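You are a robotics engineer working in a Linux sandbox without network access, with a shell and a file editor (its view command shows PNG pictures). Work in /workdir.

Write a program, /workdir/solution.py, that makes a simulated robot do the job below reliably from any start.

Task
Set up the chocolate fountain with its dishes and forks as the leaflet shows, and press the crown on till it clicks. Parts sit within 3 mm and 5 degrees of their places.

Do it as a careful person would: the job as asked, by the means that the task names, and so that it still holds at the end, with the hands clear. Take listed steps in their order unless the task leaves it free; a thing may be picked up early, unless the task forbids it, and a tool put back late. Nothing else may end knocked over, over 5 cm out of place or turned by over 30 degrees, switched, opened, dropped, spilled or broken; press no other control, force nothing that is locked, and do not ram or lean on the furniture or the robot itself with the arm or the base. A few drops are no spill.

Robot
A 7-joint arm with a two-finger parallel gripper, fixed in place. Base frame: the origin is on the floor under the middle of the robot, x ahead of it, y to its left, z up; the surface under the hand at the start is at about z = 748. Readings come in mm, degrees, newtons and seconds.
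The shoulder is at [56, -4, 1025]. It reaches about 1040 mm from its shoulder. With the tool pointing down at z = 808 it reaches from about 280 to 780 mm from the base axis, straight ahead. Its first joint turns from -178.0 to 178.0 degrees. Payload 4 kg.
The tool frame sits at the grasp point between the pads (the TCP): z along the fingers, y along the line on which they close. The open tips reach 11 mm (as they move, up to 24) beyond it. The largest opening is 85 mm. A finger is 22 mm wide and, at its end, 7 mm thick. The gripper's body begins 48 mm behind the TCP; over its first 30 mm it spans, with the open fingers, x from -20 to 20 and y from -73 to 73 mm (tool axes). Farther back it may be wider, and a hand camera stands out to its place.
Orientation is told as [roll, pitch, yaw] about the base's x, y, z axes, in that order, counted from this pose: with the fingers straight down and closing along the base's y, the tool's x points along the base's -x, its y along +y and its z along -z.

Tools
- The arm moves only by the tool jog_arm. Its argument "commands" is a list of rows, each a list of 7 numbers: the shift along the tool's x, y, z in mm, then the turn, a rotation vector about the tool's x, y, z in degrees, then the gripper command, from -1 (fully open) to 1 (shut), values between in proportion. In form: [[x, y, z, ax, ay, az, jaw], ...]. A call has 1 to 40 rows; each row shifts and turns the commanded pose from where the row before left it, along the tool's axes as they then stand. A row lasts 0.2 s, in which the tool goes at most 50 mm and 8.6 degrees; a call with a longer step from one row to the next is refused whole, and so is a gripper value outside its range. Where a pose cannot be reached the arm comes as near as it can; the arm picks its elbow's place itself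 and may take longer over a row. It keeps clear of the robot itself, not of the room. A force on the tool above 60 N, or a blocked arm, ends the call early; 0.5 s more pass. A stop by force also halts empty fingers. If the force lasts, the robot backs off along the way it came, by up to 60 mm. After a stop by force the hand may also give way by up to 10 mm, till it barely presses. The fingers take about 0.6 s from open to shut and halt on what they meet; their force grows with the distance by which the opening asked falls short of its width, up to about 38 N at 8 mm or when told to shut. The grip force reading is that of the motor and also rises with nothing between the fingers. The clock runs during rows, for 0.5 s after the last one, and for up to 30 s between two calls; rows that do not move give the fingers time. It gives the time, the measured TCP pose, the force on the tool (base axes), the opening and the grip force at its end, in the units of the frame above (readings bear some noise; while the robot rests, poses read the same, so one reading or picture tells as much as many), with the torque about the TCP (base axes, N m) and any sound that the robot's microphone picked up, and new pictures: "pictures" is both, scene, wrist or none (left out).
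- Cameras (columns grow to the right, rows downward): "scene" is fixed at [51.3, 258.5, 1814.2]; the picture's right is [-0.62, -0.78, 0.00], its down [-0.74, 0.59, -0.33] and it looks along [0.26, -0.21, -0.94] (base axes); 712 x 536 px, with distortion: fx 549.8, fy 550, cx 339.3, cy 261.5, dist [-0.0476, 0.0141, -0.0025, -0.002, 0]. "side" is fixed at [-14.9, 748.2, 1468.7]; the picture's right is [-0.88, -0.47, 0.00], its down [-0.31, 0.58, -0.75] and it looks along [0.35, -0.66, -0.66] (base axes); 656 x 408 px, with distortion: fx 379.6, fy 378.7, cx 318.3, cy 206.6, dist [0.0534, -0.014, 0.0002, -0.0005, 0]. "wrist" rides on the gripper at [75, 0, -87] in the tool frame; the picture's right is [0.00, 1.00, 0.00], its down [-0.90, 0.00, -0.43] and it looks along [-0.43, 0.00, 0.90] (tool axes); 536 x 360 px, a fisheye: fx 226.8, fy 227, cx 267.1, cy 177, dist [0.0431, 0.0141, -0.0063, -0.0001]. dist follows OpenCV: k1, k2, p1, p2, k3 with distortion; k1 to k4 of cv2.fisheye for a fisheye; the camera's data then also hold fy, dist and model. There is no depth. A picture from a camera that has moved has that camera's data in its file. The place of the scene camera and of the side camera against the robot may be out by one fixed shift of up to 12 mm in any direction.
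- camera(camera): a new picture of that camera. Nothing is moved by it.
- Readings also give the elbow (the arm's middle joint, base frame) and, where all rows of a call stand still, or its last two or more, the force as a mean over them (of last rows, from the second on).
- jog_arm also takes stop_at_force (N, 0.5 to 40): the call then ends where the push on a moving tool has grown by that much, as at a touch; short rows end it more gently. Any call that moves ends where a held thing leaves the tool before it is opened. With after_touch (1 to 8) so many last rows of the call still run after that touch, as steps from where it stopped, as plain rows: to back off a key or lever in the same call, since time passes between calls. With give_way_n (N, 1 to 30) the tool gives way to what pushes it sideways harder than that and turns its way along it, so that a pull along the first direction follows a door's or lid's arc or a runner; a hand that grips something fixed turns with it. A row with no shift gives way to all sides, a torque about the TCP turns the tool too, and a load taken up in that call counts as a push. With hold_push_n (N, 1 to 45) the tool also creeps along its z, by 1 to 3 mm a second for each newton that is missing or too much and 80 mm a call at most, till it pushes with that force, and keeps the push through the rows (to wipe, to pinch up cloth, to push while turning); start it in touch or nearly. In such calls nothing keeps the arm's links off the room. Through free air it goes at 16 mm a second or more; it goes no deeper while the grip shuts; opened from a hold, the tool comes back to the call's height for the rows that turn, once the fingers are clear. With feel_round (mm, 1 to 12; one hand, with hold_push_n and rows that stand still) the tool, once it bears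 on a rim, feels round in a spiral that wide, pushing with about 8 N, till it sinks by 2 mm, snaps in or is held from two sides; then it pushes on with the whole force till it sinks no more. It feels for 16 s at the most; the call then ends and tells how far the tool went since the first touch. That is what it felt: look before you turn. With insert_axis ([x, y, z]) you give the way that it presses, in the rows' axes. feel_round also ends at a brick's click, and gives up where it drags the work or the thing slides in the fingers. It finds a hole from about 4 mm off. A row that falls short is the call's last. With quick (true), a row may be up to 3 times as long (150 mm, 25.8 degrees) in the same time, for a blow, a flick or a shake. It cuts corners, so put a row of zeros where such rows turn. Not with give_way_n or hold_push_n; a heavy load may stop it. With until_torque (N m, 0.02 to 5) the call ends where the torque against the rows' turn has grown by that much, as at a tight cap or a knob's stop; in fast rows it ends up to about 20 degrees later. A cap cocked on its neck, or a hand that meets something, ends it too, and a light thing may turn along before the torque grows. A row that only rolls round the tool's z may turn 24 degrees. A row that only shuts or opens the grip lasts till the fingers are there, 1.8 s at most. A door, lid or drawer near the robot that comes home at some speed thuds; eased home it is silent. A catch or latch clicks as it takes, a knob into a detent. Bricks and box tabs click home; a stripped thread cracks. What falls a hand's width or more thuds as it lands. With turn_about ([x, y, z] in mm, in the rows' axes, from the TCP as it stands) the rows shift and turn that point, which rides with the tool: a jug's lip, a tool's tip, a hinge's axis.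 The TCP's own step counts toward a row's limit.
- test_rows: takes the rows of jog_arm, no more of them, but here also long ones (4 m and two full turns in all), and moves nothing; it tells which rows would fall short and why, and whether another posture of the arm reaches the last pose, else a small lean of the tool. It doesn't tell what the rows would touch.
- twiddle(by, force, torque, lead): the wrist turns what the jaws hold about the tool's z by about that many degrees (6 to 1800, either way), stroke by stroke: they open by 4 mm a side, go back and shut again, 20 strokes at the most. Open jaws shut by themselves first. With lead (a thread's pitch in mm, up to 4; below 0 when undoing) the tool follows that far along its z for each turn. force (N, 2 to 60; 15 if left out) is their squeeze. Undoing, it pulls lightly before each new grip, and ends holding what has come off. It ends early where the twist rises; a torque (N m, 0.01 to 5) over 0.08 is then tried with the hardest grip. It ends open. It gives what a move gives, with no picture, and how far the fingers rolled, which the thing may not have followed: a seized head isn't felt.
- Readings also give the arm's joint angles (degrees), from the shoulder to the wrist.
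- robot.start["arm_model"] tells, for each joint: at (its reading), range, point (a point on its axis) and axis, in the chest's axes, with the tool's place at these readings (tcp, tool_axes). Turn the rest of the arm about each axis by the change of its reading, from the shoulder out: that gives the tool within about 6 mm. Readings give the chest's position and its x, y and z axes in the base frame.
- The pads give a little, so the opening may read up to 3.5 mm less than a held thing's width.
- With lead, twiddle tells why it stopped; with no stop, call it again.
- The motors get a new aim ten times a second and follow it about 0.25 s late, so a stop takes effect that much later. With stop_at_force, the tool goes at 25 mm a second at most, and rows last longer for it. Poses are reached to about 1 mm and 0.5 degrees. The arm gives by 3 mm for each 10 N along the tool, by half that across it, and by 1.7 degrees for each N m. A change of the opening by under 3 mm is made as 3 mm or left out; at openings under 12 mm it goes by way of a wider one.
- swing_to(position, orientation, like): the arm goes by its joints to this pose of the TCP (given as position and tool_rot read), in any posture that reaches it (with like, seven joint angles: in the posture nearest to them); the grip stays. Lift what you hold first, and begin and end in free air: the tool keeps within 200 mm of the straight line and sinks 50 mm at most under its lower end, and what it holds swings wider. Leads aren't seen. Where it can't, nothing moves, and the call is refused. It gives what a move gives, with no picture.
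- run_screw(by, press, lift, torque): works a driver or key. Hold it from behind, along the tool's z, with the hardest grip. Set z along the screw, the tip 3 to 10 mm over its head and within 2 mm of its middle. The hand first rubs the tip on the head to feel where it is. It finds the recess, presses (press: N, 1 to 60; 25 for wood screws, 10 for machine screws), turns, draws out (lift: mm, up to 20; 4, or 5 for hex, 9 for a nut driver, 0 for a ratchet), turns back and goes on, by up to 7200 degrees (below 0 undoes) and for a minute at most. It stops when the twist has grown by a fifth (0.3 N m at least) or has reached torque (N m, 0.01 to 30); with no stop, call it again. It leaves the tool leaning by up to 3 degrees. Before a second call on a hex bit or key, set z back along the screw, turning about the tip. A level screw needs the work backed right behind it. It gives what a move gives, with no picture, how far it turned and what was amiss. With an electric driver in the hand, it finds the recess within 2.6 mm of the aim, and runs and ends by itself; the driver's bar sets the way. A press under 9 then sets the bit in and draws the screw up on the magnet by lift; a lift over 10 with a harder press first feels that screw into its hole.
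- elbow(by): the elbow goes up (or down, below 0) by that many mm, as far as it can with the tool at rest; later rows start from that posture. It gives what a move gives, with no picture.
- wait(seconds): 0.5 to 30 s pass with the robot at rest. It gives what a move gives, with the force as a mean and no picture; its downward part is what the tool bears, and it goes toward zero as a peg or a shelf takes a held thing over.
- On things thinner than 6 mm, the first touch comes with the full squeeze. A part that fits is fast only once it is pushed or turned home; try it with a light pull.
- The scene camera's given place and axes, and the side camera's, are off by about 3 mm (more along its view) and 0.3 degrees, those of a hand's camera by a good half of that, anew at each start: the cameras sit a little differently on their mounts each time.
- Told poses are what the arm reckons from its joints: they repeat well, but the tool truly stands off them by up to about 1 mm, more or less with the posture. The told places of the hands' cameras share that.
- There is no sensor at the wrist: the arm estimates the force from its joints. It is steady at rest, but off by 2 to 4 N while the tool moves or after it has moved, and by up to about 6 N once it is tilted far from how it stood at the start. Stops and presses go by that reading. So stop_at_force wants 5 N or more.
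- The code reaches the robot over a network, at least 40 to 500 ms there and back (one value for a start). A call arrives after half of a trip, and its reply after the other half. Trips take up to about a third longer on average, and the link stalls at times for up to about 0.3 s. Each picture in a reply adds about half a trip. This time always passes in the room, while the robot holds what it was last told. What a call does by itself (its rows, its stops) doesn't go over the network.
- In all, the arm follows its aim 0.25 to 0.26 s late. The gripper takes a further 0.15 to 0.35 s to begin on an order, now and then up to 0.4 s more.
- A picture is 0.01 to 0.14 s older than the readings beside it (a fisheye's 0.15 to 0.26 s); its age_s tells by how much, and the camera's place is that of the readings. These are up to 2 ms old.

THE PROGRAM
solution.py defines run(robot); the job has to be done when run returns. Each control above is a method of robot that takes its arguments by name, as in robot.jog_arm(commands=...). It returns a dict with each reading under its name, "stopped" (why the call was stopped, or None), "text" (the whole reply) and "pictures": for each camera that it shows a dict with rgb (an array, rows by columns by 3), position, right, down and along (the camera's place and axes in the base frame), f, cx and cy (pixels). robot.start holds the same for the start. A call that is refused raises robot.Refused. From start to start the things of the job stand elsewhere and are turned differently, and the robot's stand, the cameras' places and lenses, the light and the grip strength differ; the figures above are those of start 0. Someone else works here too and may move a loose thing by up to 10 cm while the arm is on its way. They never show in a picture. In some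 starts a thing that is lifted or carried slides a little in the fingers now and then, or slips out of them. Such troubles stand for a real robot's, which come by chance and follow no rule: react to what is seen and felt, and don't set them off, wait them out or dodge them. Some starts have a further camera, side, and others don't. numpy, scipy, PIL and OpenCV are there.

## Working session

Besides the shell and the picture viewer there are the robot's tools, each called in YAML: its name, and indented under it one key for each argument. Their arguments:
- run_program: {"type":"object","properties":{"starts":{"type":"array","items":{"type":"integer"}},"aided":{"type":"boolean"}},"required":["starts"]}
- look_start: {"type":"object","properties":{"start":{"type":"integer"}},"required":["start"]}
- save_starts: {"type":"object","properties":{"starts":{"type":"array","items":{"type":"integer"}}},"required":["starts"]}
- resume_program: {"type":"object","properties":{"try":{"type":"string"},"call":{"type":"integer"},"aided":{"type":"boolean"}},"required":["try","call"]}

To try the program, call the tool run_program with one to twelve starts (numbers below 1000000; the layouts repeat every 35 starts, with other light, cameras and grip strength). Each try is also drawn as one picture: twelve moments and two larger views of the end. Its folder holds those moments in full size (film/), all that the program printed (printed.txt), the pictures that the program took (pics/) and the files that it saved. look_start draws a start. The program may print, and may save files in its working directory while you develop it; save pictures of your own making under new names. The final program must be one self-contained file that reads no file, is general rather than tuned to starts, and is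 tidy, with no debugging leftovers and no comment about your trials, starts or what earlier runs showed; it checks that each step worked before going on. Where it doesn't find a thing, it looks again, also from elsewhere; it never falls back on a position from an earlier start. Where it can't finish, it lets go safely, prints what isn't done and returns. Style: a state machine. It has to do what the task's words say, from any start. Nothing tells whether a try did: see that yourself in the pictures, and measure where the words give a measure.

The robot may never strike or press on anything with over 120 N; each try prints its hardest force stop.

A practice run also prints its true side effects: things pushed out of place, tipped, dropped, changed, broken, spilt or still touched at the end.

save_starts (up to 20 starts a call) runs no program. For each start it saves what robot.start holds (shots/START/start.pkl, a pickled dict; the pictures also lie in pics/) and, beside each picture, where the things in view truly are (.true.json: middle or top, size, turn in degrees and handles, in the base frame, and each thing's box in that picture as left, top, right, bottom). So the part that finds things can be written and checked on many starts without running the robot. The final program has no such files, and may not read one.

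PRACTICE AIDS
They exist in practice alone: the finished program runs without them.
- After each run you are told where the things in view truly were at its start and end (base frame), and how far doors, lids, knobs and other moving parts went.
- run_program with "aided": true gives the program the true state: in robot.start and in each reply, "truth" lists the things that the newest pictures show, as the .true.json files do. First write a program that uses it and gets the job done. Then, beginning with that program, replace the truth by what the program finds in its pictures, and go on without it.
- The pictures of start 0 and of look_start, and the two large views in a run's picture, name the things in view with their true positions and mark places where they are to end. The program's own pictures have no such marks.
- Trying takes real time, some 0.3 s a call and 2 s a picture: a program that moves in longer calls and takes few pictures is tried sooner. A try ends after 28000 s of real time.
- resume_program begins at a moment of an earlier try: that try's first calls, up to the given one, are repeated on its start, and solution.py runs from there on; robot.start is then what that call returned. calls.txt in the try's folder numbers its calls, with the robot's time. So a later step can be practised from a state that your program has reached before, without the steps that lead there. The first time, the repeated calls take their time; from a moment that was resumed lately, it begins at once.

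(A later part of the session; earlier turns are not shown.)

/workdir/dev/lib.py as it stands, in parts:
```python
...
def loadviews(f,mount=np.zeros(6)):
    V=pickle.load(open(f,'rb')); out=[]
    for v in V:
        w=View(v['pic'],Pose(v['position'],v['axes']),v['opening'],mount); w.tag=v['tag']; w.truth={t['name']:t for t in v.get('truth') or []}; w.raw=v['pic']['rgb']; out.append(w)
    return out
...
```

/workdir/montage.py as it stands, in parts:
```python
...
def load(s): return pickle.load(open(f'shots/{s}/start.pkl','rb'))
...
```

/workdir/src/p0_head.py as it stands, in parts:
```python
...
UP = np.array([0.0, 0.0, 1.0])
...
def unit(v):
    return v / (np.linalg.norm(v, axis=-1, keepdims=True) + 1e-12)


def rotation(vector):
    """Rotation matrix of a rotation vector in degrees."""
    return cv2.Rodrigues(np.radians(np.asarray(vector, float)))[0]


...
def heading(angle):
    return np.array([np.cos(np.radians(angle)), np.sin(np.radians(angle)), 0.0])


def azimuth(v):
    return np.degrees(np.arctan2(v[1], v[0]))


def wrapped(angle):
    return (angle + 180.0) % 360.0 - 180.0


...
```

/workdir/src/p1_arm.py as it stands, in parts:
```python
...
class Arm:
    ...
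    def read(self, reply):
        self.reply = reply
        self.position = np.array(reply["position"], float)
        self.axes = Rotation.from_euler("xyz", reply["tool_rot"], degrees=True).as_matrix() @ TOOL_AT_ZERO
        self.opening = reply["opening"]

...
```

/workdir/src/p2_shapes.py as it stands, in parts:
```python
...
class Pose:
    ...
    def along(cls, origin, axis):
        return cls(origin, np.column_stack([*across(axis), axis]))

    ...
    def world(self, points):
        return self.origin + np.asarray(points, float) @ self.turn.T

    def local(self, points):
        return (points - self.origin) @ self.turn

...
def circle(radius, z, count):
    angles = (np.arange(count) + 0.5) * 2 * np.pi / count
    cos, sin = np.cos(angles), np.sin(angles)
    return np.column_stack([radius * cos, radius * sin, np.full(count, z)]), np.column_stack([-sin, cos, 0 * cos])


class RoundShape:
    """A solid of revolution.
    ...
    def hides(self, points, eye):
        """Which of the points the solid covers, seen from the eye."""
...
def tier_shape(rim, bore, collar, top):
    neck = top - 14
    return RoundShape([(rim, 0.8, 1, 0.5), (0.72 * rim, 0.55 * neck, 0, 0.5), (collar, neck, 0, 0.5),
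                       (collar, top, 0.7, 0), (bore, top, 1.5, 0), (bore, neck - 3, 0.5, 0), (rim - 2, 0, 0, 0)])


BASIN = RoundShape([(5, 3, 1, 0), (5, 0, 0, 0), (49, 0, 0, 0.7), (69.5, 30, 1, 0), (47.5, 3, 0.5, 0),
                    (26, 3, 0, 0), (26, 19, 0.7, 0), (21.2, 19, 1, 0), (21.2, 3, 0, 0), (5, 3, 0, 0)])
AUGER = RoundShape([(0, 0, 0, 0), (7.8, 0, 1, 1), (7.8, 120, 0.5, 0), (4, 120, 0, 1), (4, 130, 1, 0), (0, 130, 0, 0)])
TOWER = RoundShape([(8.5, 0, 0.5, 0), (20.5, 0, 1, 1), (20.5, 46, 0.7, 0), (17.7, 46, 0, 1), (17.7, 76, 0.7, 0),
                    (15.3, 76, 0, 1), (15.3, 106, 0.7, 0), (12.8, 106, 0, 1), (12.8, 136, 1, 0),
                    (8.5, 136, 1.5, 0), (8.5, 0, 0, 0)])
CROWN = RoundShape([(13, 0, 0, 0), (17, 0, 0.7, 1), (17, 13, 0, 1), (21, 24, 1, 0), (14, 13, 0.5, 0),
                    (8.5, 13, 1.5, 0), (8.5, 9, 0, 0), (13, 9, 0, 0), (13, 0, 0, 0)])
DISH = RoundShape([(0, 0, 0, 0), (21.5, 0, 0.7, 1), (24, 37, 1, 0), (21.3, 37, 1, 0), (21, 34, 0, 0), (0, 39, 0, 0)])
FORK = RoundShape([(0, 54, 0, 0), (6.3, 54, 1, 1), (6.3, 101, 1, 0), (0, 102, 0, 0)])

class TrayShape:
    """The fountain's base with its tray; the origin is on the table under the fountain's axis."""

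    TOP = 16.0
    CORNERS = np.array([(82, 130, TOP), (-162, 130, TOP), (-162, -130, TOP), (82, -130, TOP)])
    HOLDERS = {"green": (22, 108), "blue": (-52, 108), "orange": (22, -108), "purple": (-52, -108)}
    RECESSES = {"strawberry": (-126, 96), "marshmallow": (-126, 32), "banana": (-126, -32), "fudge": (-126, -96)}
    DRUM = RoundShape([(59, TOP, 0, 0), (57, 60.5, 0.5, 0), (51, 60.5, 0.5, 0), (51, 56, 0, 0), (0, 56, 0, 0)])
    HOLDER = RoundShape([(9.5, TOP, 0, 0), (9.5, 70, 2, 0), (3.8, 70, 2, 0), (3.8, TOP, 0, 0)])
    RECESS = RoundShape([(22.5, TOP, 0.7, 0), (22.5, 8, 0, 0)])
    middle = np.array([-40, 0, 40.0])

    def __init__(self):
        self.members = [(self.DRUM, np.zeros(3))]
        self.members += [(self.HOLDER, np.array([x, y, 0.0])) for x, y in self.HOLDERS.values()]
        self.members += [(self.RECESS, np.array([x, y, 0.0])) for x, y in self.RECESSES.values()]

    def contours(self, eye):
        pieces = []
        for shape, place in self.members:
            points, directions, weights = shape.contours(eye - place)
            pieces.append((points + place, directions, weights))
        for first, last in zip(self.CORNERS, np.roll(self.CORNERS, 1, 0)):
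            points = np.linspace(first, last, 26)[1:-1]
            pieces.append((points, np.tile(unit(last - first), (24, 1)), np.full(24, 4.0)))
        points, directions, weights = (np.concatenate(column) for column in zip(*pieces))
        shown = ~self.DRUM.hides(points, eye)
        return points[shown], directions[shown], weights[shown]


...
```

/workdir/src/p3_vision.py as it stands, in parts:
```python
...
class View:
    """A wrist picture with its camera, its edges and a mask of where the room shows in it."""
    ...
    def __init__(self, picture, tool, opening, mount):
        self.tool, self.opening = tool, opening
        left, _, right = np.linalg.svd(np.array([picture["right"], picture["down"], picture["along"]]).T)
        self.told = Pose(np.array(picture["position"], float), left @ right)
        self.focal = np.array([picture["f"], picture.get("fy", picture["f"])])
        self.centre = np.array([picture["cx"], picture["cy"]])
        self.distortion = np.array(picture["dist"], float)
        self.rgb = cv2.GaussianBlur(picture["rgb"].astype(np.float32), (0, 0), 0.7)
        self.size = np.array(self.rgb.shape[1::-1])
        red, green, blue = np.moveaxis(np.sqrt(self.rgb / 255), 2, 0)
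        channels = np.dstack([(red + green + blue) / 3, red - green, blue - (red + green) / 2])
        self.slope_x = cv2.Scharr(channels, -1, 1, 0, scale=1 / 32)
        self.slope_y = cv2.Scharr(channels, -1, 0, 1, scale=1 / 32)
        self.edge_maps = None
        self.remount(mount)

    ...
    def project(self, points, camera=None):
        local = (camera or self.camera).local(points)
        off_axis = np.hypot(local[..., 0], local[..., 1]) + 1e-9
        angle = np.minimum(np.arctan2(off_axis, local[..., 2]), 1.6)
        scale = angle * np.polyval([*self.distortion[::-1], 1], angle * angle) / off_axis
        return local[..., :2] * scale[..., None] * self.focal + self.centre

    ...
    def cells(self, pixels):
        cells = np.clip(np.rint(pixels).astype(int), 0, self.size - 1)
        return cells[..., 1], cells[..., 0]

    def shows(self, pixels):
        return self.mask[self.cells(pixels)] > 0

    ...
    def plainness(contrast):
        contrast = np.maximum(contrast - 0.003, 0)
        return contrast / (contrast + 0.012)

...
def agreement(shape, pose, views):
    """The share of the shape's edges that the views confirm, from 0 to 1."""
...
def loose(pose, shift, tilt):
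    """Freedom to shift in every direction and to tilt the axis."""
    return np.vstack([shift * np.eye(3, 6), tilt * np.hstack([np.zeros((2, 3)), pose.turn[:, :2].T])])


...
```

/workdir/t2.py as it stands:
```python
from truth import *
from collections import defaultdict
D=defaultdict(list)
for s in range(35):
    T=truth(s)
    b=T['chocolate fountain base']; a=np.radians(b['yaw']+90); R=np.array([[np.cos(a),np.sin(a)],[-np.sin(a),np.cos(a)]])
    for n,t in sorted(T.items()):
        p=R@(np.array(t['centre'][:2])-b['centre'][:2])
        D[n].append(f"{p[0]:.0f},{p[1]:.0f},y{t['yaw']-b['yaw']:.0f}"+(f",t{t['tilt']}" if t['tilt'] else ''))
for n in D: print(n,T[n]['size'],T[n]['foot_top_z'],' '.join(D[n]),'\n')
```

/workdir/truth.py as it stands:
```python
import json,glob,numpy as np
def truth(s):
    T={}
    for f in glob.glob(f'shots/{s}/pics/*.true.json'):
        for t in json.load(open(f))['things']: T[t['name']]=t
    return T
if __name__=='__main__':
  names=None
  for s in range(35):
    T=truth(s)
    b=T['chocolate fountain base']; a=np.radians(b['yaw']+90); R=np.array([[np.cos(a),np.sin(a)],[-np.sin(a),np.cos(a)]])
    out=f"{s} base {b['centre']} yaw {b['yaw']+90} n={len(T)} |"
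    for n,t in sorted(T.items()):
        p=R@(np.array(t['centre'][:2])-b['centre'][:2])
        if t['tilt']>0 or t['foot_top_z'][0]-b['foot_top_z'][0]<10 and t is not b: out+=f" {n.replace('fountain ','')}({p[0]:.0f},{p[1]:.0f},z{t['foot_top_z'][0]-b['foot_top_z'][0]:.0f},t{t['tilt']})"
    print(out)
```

```bash
cd /workdir; sed -i 's/(3.8, 70, 2, 0), (3.8, TOP, 0, 0)/(3.4, 70, 2, 0), (3.4, TOP, 0, 0)/' src/p2_shapes.py; cat >> dev/lib.py <<'EOF'
def shape_of(n):
    if 'dish' in n: return DISH
    if 'fork' in n: return FORK
    for k,s in dict(basin=BASIN,auger=AUGER,tower=TOWER,crown=CROWN,large=LARGE_TIER,middle=MIDDLE_TIER,small=SMALL_TIER).items():
        if k in n: return s
def true_mid(n,p):
    "model point that the truth calls the centre"
    return p.world([0,0,{True:20.3}.get('dish' in n, 51 if 'fork' in n else shape_of(n).height/2)])
EOF
python - <<'EOF'
s=open('src/p2_shapes.py').read()
s=s.replace("CROWN = ","LARGE_TIER = tier_shape(60, 18.2, 22.4, 33)\nMIDDLE_TIER = tier_shape(49, 15.7, 19.7, 30)\nSMALL_TIER = tier_shape(38, 13.3, 17.1, 27)\nCROWN = ")
open('src/p2_shapes.py','w').write(s)
EOF
cat > dev/t3.py <<'EOF'
exec(open('/workdir/dev/lib.py').read())
M=pickle.load(open('dev/mounts.pkl','rb')); out={}
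for f,(m,o,R) in M.items():
    V=loadviews(f,m); T={}
    for v in V: T.update(v.truth)
    for n,t in T.items():
        if 'base' in n: continue
        sh=shape_of(n); c=np.array(t['centre'])
        vs=sorted(range(4,14),key=lambda i:np.linalg.norm(V[i].project(c)-[268,150]))[:2]; W=[V[i] for i in vs]
        axes=[UP] if t['tilt']<3 else [rotation(t['tilt']*heading(a))@UP for a in range(0,360,20)]
        G=[]
        for a in axes:
            p=Pose.along(c,a); G.append(Pose(2*c-true_mid(n,p),p.turn))
        G=sorted([(agreement(sh,p,W),p) for p in [fit(sh,g,W,loose(g,1.5,3)) for g in G]],key=lambda r:-r[0])
        s,p=G[0]; out[f,n]=(vs,p.origin,p.turn,s,true_mid(n,p)-c,p.tilt-t['tilt'],t['tilt'])
pickle.dump(out,open('dev/poses.pkl','wb'))
for n in sorted(T):
    r=[v for (f,k),v in out.items() if k==n]
    if r: print(f'{n:22s} score',np.percentile([x[3] for x in r],[0,50,100]),'err mean',np.mean([x[4] for x in r],0),'sd',np.std([x[4] for x in r],0),'tilt',np.percentile([x[5] for x in r],[0,50,100]))
EOF
time python dev/t3.py
```

```text
banana dish            score [0.46 0.6  0.69] err mean [-0.06  0.54  0.41] sd [0.61 0.91 0.82] tilt [-4.85 -1.23  1.47]
blue dipping fork      score [0.49 0.61 0.69] err mean [-0.4   0.48 -0.39] sd [0.85 0.73 0.76] tilt [0.37 0.81 2.5 ]
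fountain basin         score [0.51 0.56 0.65] err mean [-0.23 -0.    0.68] sd [0.9  0.63 0.73] tilt [0.42 0.81 1.44]
fountain crown         score [0.39 0.58 0.67] err mean [-0.59  0.3   0.36] sd [0.78 0.65 1.15] tilt [-2.96  1.81  4.69]
fountain tower         score [0.39 0.55 0.62] err mean [-0.19 -0.03  1.57] sd [0.93 0.94 0.51] tilt [0.05 0.21 0.6 ]
fudge dish             score [0.35 0.45 0.55] err mean [-0.66  0.41 -0.56] sd [1.08 0.73 0.63] tilt [-0.02  1.21  4.24]
green dipping fork     score [0.51 0.59 0.71] err mean [-0.37 -0.26 -0.26] sd [0.96 0.92 0.71] tilt [0.3  1.27 1.91]
large fountain tier    score [0.41 0.59 0.68] err mean [ 0.06 -0.54  0.43] sd [0.81 0.67 0.71] tilt [0.28 0.85 2.33]
marshmallow dish       score [0.53 0.61 0.74] err mean [-0.46  0.16  1.03] sd [0.71 0.52 0.49] tilt [-1.83  0.28  1.93]
middle fountain tier   score [0.38 0.54 0.63] err mean [-0.24 -0.59  0.36] sd [0.89 0.65 0.66] tilt [-1.15  0.5   2.49]
orange dipping fork    score [0.52 0.62 0.7 ] err mean [-0.21  0.21 -0.17] sd [0.99 0.56 0.44] tilt [0.35 0.77 1.51]
purple dipping fork    score [0.52 0.6  0.66] err mean [-0.77  0.25 -0.55] sd [0.87 0.67 0.52] tilt [0.12 0.9  1.37]
small fountain tier    score [0.36 0.5  0.59] err mean [ 0.05 -0.07  0.37] sd [0.65 0.59 0.49] tilt [0.28 0.9  2.53]
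spiral auger           score [0.38 0.47 0.57] err mean [-0.38 -0.03 -0.22] sd [0.83 0.47 0.39] tilt [0.33 0.54 1.08]
strawberry dish        score [0.44 0.55 0.76] err mean [-0.23 -0.   -0.81] sd [0.84 0.63 0.74] tilt [-2.62  1.45  3.61]
real	0m19.255s
user	0m23.077s
sys	0m0.257s
```

```bash
cd /workdir; cat > dev/t4.py <<'EOF'
exec(open('/workdir/dev/lib.py').read())
M=pickle.load(open('dev/mounts.pkl','rb')); PS=pickle.load(open('dev/poses.pkl','rb'))
VV={f:loadviews(f,m[0]) for f,m in list(M.items())[:11]}
ims=[]
for key in ['basin','large','middle','small','crown','dish','tower','auger','fork']:
    sh=shape_of(key); rs=np.arange(0,sh.radius+6,.5); zs=np.arange(-4,sh.height+6,1.); A=np.zeros((len(zs),len(rs))); N=0*A
    for (f,n),(vs,o,R,s,*_) in PS.items():
        if key not in n or f not in VV or (key in('dish','fork') and not('banana' in n or 'marsh' in n or 'blue' in n)): continue
        p=Pose(o,R); W=[v for v in VV[f][1:] if np.linalg.norm(v.camera.origin-o)<380 and v.shows(v.project(p.world(sh.hull))).all()]
        if len(W)<2: continue
        p=fit(sh,p,W,loose(p,.5,1))
        for v in W:
            u,t=circle(1,0,36); P=p.world(rs[None,:,None,None]*u+zs[:,None,None,None]*UP); px=v.project(P); al=v.project(P+.1*t@p.turn.T)-px; nn=unit(al[...,::-1]*[1,-1])
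            def g(q):
                q=q.reshape(-1,36,2).astype(np.float32); dx,dy=[cv2.remap(s,q,None,cv2.INTER_CUBIC) for s in (v.slope_x,v.slope_y)]; n2=nn.reshape(-1,36,2)
                return np.linalg.norm(dx*n2[...,:1]+dy*n2[...,1:],axis=2),np.linalg.norm(dy*n2[...,:1]-dx*n2[...,1:],axis=2)
            a,b=g(px); a1,_=g(px+.7*nn); a2,_=g(px-.7*nn)
            A+=(View.plainness(a-1.3*b)*(a>a1)*(a>a2)).mean(1).reshape(A.shape); N+=1
    A/=N; sc=5
    im=cv2.applyColorMap(np.uint8(255*np.clip(A/.55,0,1))[::-1],cv2.COLORMAP_INFERNO); im=cv2.resize(im,None,fx=sc/2,fy=sc,interpolation=cv2.INTER_NEAREST)
    cv2.polylines(im,[np.int32([((r+.25)*sc,(zs[-1]-z+.5)*sc) for r,z in sh.profile[:,:2]])],False,(0,255,0),1); ims.append(im)
    mx=(A==cv2.dilate(A,np.ones((7,5))))&(A>.2); print(key,int(N.max()),[(float(rs[j]),float(zs[i]),round(float(A[i,j]),2)) for i,j in zip(*np.nonzero(mx))])
H=max(i.shape[0] for i in ims); pad=lambda i,h,w:cv2.copyMakeBorder(i,0,h-i.shape[0],0,w-i.shape[1],0)
left=np.vstack([pad(np.hstack([pad(i,H//3,i.shape[1]+10) for i in ims[k:k+2]]),H//3,760) for k in (0,2,4)])
cv2.imwrite('v/m1.jpg',np.hstack([pad(left,H,760)]+[pad(i,H,i.shape[1]+10) for i in ims[6:]]))
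EOF
time python dev/t4.py
```

```text
basin 34 [(4.5, 4.0, 0.41), (46.5, 5.0, 0.24), (20.5, 20.0, 0.38), (26.0, 22.0, 0.34), (23.5, 25.0, 0.22), (69.5, 30.0, 0.36)]
large 25 [(60.0, 1.0, 0.42), (18.5, 16.0, 0.25), (17.5, 33.0, 0.45), (22.5, 33.0, 0.28)]
middle 20 [(49.0, 1.0, 0.34), (15.5, 15.0, 0.22), (15.0, 29.0, 0.41)]
small 40 [(38.0, 1.0, 0.36), (12.5, 26.0, 0.44)]
crown 30 [(15.0, 11.0, 0.2), (8.0, 12.0, 0.34), (14.5, 15.0, 0.21), (21.0, 24.0, 0.37)]
dish 70 [(21.0, 37.0, 0.37), (24.5, 37.0, 0.4)]
tower 29 [(20.5, 46.0, 0.28), (15.5, 106.0, 0.23), (8.0, 136.0, 0.38), (13.0, 136.0, 0.32)]
auger 27 [(8.0, 1.0, 0.22), (4.0, 130.0, 0.21)]
fork 49 [(6.0, 101.0, 0.31)]Traceback (most recent call last):
  File "/workdir/dev/t4.py", line 24, in <module>
    left=np.vstack([pad(np.hstack([pad(i,H//3,i.shape[1]+10) for i in ims[k:k+2]]),H//3,760) for k in (0,2,4)])
                                   ~~~^^^^^^^^^^^^^^^^^^^^^^
  File "/workdir/dev/t4.py", line 23, in <lambda>
    H=max(i.shape[0] for i in ims); pad=lambda i,h,w:cv2.copyMakeBorder(i,0,h-i.shape[0],0,w-i.shape[1],0)
                                                     ~~~~~~~~~~~~~~~~~~^^^^^^^^^^^^^^^^^^^^^^^^^^^^^^^^^^^
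cv2.error: OpenCV(4.12.0) /io/opencv/modules/core/src/copy.cpp:1160: error: (-215:Assertion failed) top >= 0 && bottom >= 0 && left >= 0 && right >= 0 && _src.dims() <= 2 in function 'copyMakeBorder'


real	0m27.578s
user	0m34.643s
sys	0m2.114s
```

View /workdir/v/m1.jpg

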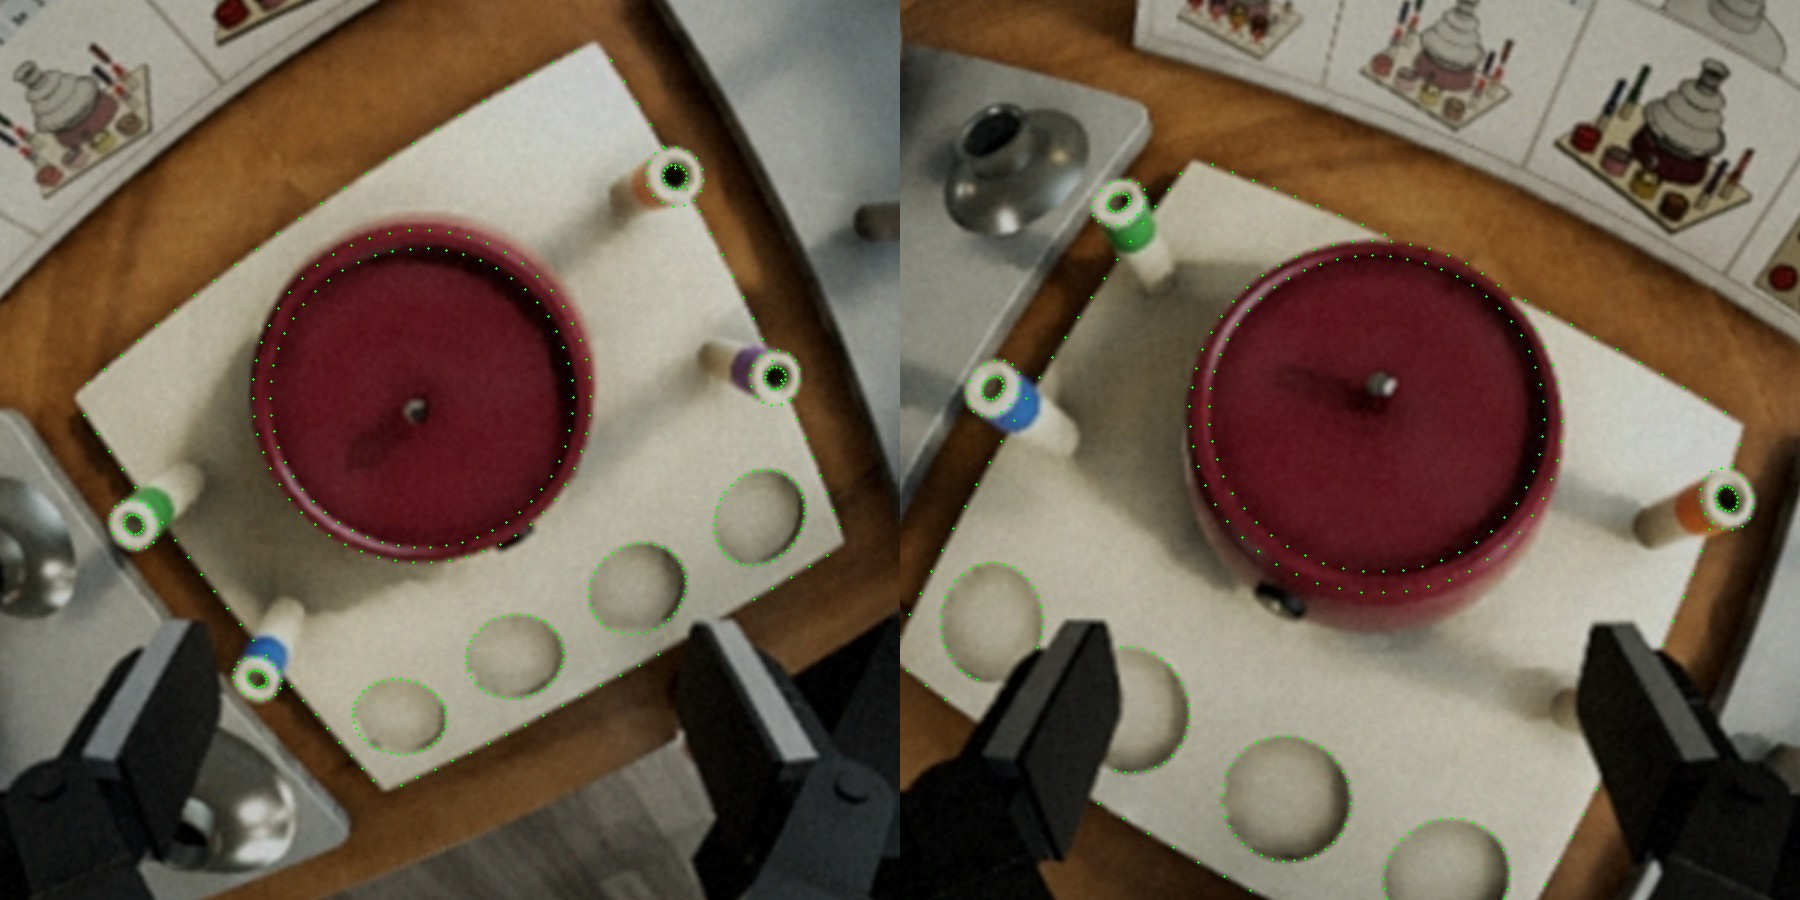

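```bash
cd /workdir; python - <<'EOF'
s=open('src/p3_vision.py').read()
s=s.replace("np.moveaxis(np.sqrt(self.rgb / 255), 2, 0)","np.moveaxis(self.rgb / 255, 2, 0)")
s=s.replace("""        self.slope_x = cv2.Scharr(channels, -1, 1, 0, scale=1 / 32)
        self.slope_y = cv2.Scharr(channels, -1, 0, 1, scale=1 / 32)
""","""        gain = 0.5 / np.sqrt(cv2.GaussianBlur(channels[..., 0], (0, 0), 5)[..., None] + 0.03)
        self.slope_x = gain * cv2.Scharr(channels, -1, 1, 0, scale=1 / 32)
        self.slope_y = gain * cv2.Scharr(channels, -1, 0, 1, scale=1 / 32)
""")
open('src/p3_vision.py','w').write(s)
s=open('dev/t4.py').read().replace("H=max(i.shape[0] for i in ims)","H=780").replace("H//3,760","H//3,800").replace("H,760","H,800")
open('dev/t4.py','w').write(s)
EOF
python dev/t2.py | tail -18 | head -9| sed 's/np.float64//g'; python dev/t3.py >/dev/null; python dev/t4.py
```

```text
((57.0), (60.5)) 1429 [-0.58  0.    0.47]
((51.0), (60.5)) 1285 [0.   0.23 0.52]
((9.5), (70.0)) 1774 [-0.57 -0.11  0.29]
((3.4), (70.0)) 2011 [-0.    0.3   0.53]
((22.5), (16.0)) 4325 [-0.3   0.    0.29]
(0, 82) 791 [-0.37 -0.3   0.  ]
(0, -162) 619 [-0.    0.39  0.45]
(1, 130) 685 [-0.4  -0.31  0.  ]
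(1, -130) 564 [-0.    0.33  0.6 ]
basin 34 [(5.0, 4.0, 0.42), (46.5, 4.0, 0.25), (20.5, 20.0, 0.39), (26.0, 22.0, 0.33), (23.0, 24.0, 0.25), (19.5, 30.0, 0.21), (69.0, 31.0, 0.37)]
large 25 [(60.0, 1.0, 0.43), (18.5, 17.0, 0.23), (23.0, 21.0, 0.21), (18.0, 33.0, 0.44), (22.0, 33.0, 0.31), (20.5, 36.0, 0.22)]
middle 20 [(49.0, 1.0, 0.37), (15.5, 29.0, 0.44), (19.5, 30.0, 0.23)]
small 40 [(38.0, 1.0, 0.37), (13.0, 26.0, 0.45), (17.0, 27.0, 0.21)]
crown 30 [(8.5, 13.0, 0.41), (15.0, 13.0, 0.26), (21.0, 24.0, 0.34)]
dish 69 [(21.0, 37.0, 0.45), (24.5, 37.0, 0.44)]
tower 29 [(20.5, 46.0, 0.3), (15.5, 106.0, 0.26), (8.5, 136.0, 0.51), (13.0, 136.0, 0.38)]
auger 27 [(8.0, 2.0, 0.21), (4.0, 130.0, 0.22)]
fork 49 [(6.5, 101.0, 0.31), (4.5, 103.0, 0.21)]
```

View /workdir/v/m1.jpg

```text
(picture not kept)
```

```bash
cd /workdir; ls src; python - <<'EOF'
s=open('src/p2_shapes.py').read()
a=s.index('BASIN = '); b=s.index('class TrayShape')
s=s[:a]+'''BASIN = RoundShape([(5, 3.5, 1.5, 0), (5, 0, 0, 0), (49, 0, 0, 0.7), (69.4, 30, 1, 0), (46.8, 3.5, 0.4, 0),
                    (26, 3.5, 0, 0), (26, 21, 0.7, 0), (20.9, 20, 1, 0), (20.9, 3.5, 0, 0), (5, 3.5, 0, 0)])
AUGER = RoundShape([(0, 0, 0, 0), (7.8, 0, 1, 1), (7.8, 118, 0, 0), (4, 118, 0, 1), (4, 130, 1, 0), (0, 130, 0, 0)])
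TOWER = RoundShape([(8.5, 0, 0.5, 0), (20.5, 0, 1, 1), (20.5, 46, 0.7, 0), (17.8, 46, 0, 1), (17.8, 76, 0.6, 0),
                    (15.3, 76, 0, 1), (15.3, 106, 0.7, 0), (12.8, 106, 0, 1), (12.8, 136, 1, 0),
                    (8.5, 136, 1.5, 0), (8.5, 0, 0, 0)])
LARGE_TIER = tier_shape(60, 18.1, 22.2, 33)
MIDDLE_TIER = tier_shape(49, 15.6, 19.6, 29.6)
SMALL_TIER = tier_shape(38, 13.1, 17.0, 26.5)
CROWN = RoundShape([(13, 0, 0, 0), (17, 0, 0.7, 1), (17, 13, 0, 1), (21, 24, 1, 0), (15, 13, 0.6, 0),
                    (8.5, 13, 1.5, 0), (8.5, 9, 0, 0), (13, 9, 0, 0), (13, 0, 0, 0)])
DISH = RoundShape([(0, 0, 0, 0), (21.7, 0, 0.7, 1), (24.2, 37, 1, 0), (21.1, 37, 1, 0), (21, 34, 0, 0), (0, 39, 0, 0)])
FORK = RoundShape([(0, 54, 0, 0), (6.4, 54, 1, 1), (6.4, 101, 1, 0), (0, 102, 0, 0)])


'''+s[b:]
s=s.replace("(3.4, 70, 2, 0), (3.4, TOP, 0, 0)","(3.7, 70, 2, 0), (3.7, TOP, 0, 0)").replace("(bore, neck - 3, 0.5, 0)","(bore, neck - 2.5, 0.4, 0)")
open('src/p2_shapes.py','w').write(s)
EOF
python dev/t2.py >/dev/null; python dev/t3.py | cut -c1-140; cat > dev/t5.py <<'EOF'
exec(open('/workdir/dev/lib.py').read())
M=pickle.load(open('dev/mounts.pkl','rb')); PS=pickle.load(open('dev/poses.pkl','rb'))
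VV={f:loadviews(f,m[0]) for f,m in M.items()}; C={}
def add(key,v,P):
    px=v.project(P); ok=v.shows(px)
    if ok.sum()<4: return
    c=np.median(v.rgb[v.cells(px[ok])],0); C.setdefault(key,[]).append(cv2.cvtColor(np.float32(c[None,None]/255),cv2.COLOR_RGB2HSV)[0,0])
for (f,n),(vs,o,R,s,*_) in PS.items():
    p=Pose(o,R); sh=shape_of(n)
    for i in vs:
        v=VV[f][i]; e=p.local(v.camera.origin)
        if 'dish' in n: G=dict(top=np.vstack([circle(r,39,10)[0] for r in (4,9,14)]),rim=circle(22.6,37,20)[0],wall=np.vstack([circle(21.8+z*2.5/37,z,20)[0] for z in (10,18,26)]))
        elif 'fork' in n: G=dict(wall=np.vstack([circle(6.5,z,8)[0] for z in range(60,100,6)]))
        elif 'auger' in n: G=dict(wall=np.vstack([circle(7.9,z,8)[0] for z in range(10,120,10)]))
        elif 'crown' in n: G=dict(top=circle(18,18.6,20)[0],hole=circle(4,13.1,10)[0])
        else: continue
        for k,P in G.items(): add((n,k),v,p.world(P[~sh.hides(P,e)]))
for f,(m,o,R) in M.items():
    t=Pose(o,R)
    for v in VV[f][2:4]: add(('wood',''),v,t.world([(110,y,0) for y in range(-100,100,10)])); add(('tray',''),v,t.world([(-90,y,16) for y in range(-100,100,10)]))
for k,c in sorted(C.items()):
    c=np.array(c); h=c[:,0]; h0=azimuth([np.cos(np.radians(h)).sum(),np.sin(np.radians(h)).sum()]); h=h0+wrapped(h-h0)
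    print(f'{k[0][:12]:12s} {k[1]:5s}',len(c),'H',np.percentile(h,[0,50,100]).round(),'S',np.percentile(c[:,1],[0,50,100]),'V',np.percentile(c[:,2],[0,50,100]))
EOF
python dev/t5.py
```

```text
p0_head.py
p1_arm.py
p2_shapes.py
p3_vision.py
banana dish            score [0.49 0.64 0.73] err mean [-0.09  0.37  0.72] sd [0.66 0.86 0.78] tilt [-3.35 -1.71  1.45]
blue dipping fork      score [0.5  0.62 0.7 ] err mean [-0.22  0.27 -0.2 ] sd [0.79 0.76 0.56] tilt [0.31 0.81 2.28]
fountain basin         score [0.54 0.59 0.66] err mean [-0.13 -0.06  0.64] sd [0.87 0.65 0.62] tilt [0.35 0.67 1.81]
fountain crown         score [0.43 0.62 0.68] err mean [-0.31  0.18  0.42] sd [0.82 0.52 0.82] tilt [-2.91  1.84  3.18]
fountain tower         score [0.47 0.56 0.61] err mean [-0.07 -0.05  1.88] sd [0.86 0.93 0.5 ] tilt [0.06 0.29 0.56]
fudge dish             score [0.37 0.45 0.64] err mean [-0.9   0.58 -0.23] sd [0.83 0.56 0.74] tilt [-3.8   1.87  3.79]
green dipping fork     score [0.52 0.59 0.71] err mean [-0.37 -0.25 -0.07] sd [0.81 0.83 0.66] tilt [0.33 1.29 2.14]
large fountain tier    score [0.47 0.62 0.68] err mean [-0.01 -0.27  0.79] sd [0.82 0.66 0.72] tilt [0.08 0.52 1.72]
marshmallow dish       score [0.64 0.71 0.8 ] err mean [-0.51  0.14  1.18] sd [0.65 0.49 0.46] tilt [-2.25  0.24  2.28]
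middle fountain tier   score [0.45 0.58 0.65] err mean [-0.11 -0.45  0.54] sd [0.96 0.64 0.77] tilt [-1.51  0.43  1.34]
orange dipping fork    score [0.54 0.67 0.73] err mean [-0.04  0.18  0.12] sd [0.95 0.5  0.29] tilt [0.23 0.57 1.31]
purple dipping fork    score [0.5  0.59 0.65] err mean [-0.8   0.17 -0.28] sd [0.76 0.65 0.49] tilt [0.16 0.72 1.29]
small fountain tier    score [0.43 0.54 0.61] err mean [-0.14  0.01  0.53] sd [0.69 0.66 0.5 ] tilt [0.12 0.42 0.9 ]
spiral auger           score [0.41 0.49 0.6 ] err mean [-0.33 -0.01 -0.09] sd [0.83 0.48 0.48] tilt [0.42 0.59 0.96]
strawberry dish        score [0.49 0.71 0.85] err mean [-0.13 -0.21 -0.23] sd [0.83 0.62 0.73] tilt [-2.95  2.24  3.42]
banana dish  rim   20 H [47. 51. 61.] S [0.09 0.45 0.59] V [0.65 0.82 0.94]
banana dish  top   22 H [42. 52. 81.] S [0.09 0.17 0.28] V [0.68 0.92 1.  ]
banana dish  wall  24 H [35. 47. 64.] S [0.24 0.58 0.87] V [0.26 0.67 0.98]
blue dipping wall  24 H [-153. -141. -132.] S [0.4  0.53 0.71] V [0.21 0.51 0.67]
fountain cro hole  24 H [-334. -153.   22.] S [0.08 0.35 0.87] V [0.01 0.04 0.18]
fountain cro top   24 H [ 30.  73. 201.] S [0.01 0.08 0.38] V [0.16 0.39 0.77]
fudge dish   rim   24 H [19. 23. 45.] S [0.02 0.51 0.8 ] V [0.18 0.38 0.77]
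fudge dish   top   24 H [29. 34. 37.] S [0.51 0.65 0.8 ] V [0.34 0.75 0.94]
fudge dish   wall  17 H [-142.   25.   29.] S [0.02 0.33 0.89] V [0.19 0.35 0.55]
green dippin wall  24 H [116. 131. 150.] S [0.31 0.45 0.55] V [0.33 0.52 0.67]
marshmallow  rim   24 H [-70. -11.  10.] S [0.06 0.19 0.27] V [0.53 0.8  0.9 ]
marshmallow  top   24 H [-137.   -7.   11.] S [0.01 0.06 0.11] V [0.64 0.96 1.  ]
marshmallow  wall  24 H [-61.  -2.  16.] S [0.11 0.28 0.43] V [0.34 0.6  0.76]
orange dippi wall  24 H [15. 26. 35.] S [0.51 0.67 0.8 ] V [0.58 0.75 0.92]
purple dippi wall  24 H [-114.  -99.  -81.] S [0.34 0.44 0.53] V [0.33 0.6  0.74]
spiral auger wall  24 H [-13.  53. 201.] S [0.01 0.07 0.19] V [0.46 0.75 0.93]
strawberry d rim   24 H [-74.   2.   7.] S [0.02 0.66 0.75] V [0.4  0.61 0.83]
strawberry d top   24 H [0. 2. 5.] S [0.74 0.84 0.91] V [0.31 0.63 0.75]
strawberry d wall  19 H [-0.  4. 15.] S [0.37 0.53 0.74] V [0.26 0.48 0.64]
tray               24 H [ 34.  46. 164.] S [0.05 0.12 0.15] V [0.69 0.85 0.94]
wood               24 H [27. 28. 32.] S [0.53 0.65 0.71] V [0.35 0.45 0.59]
```

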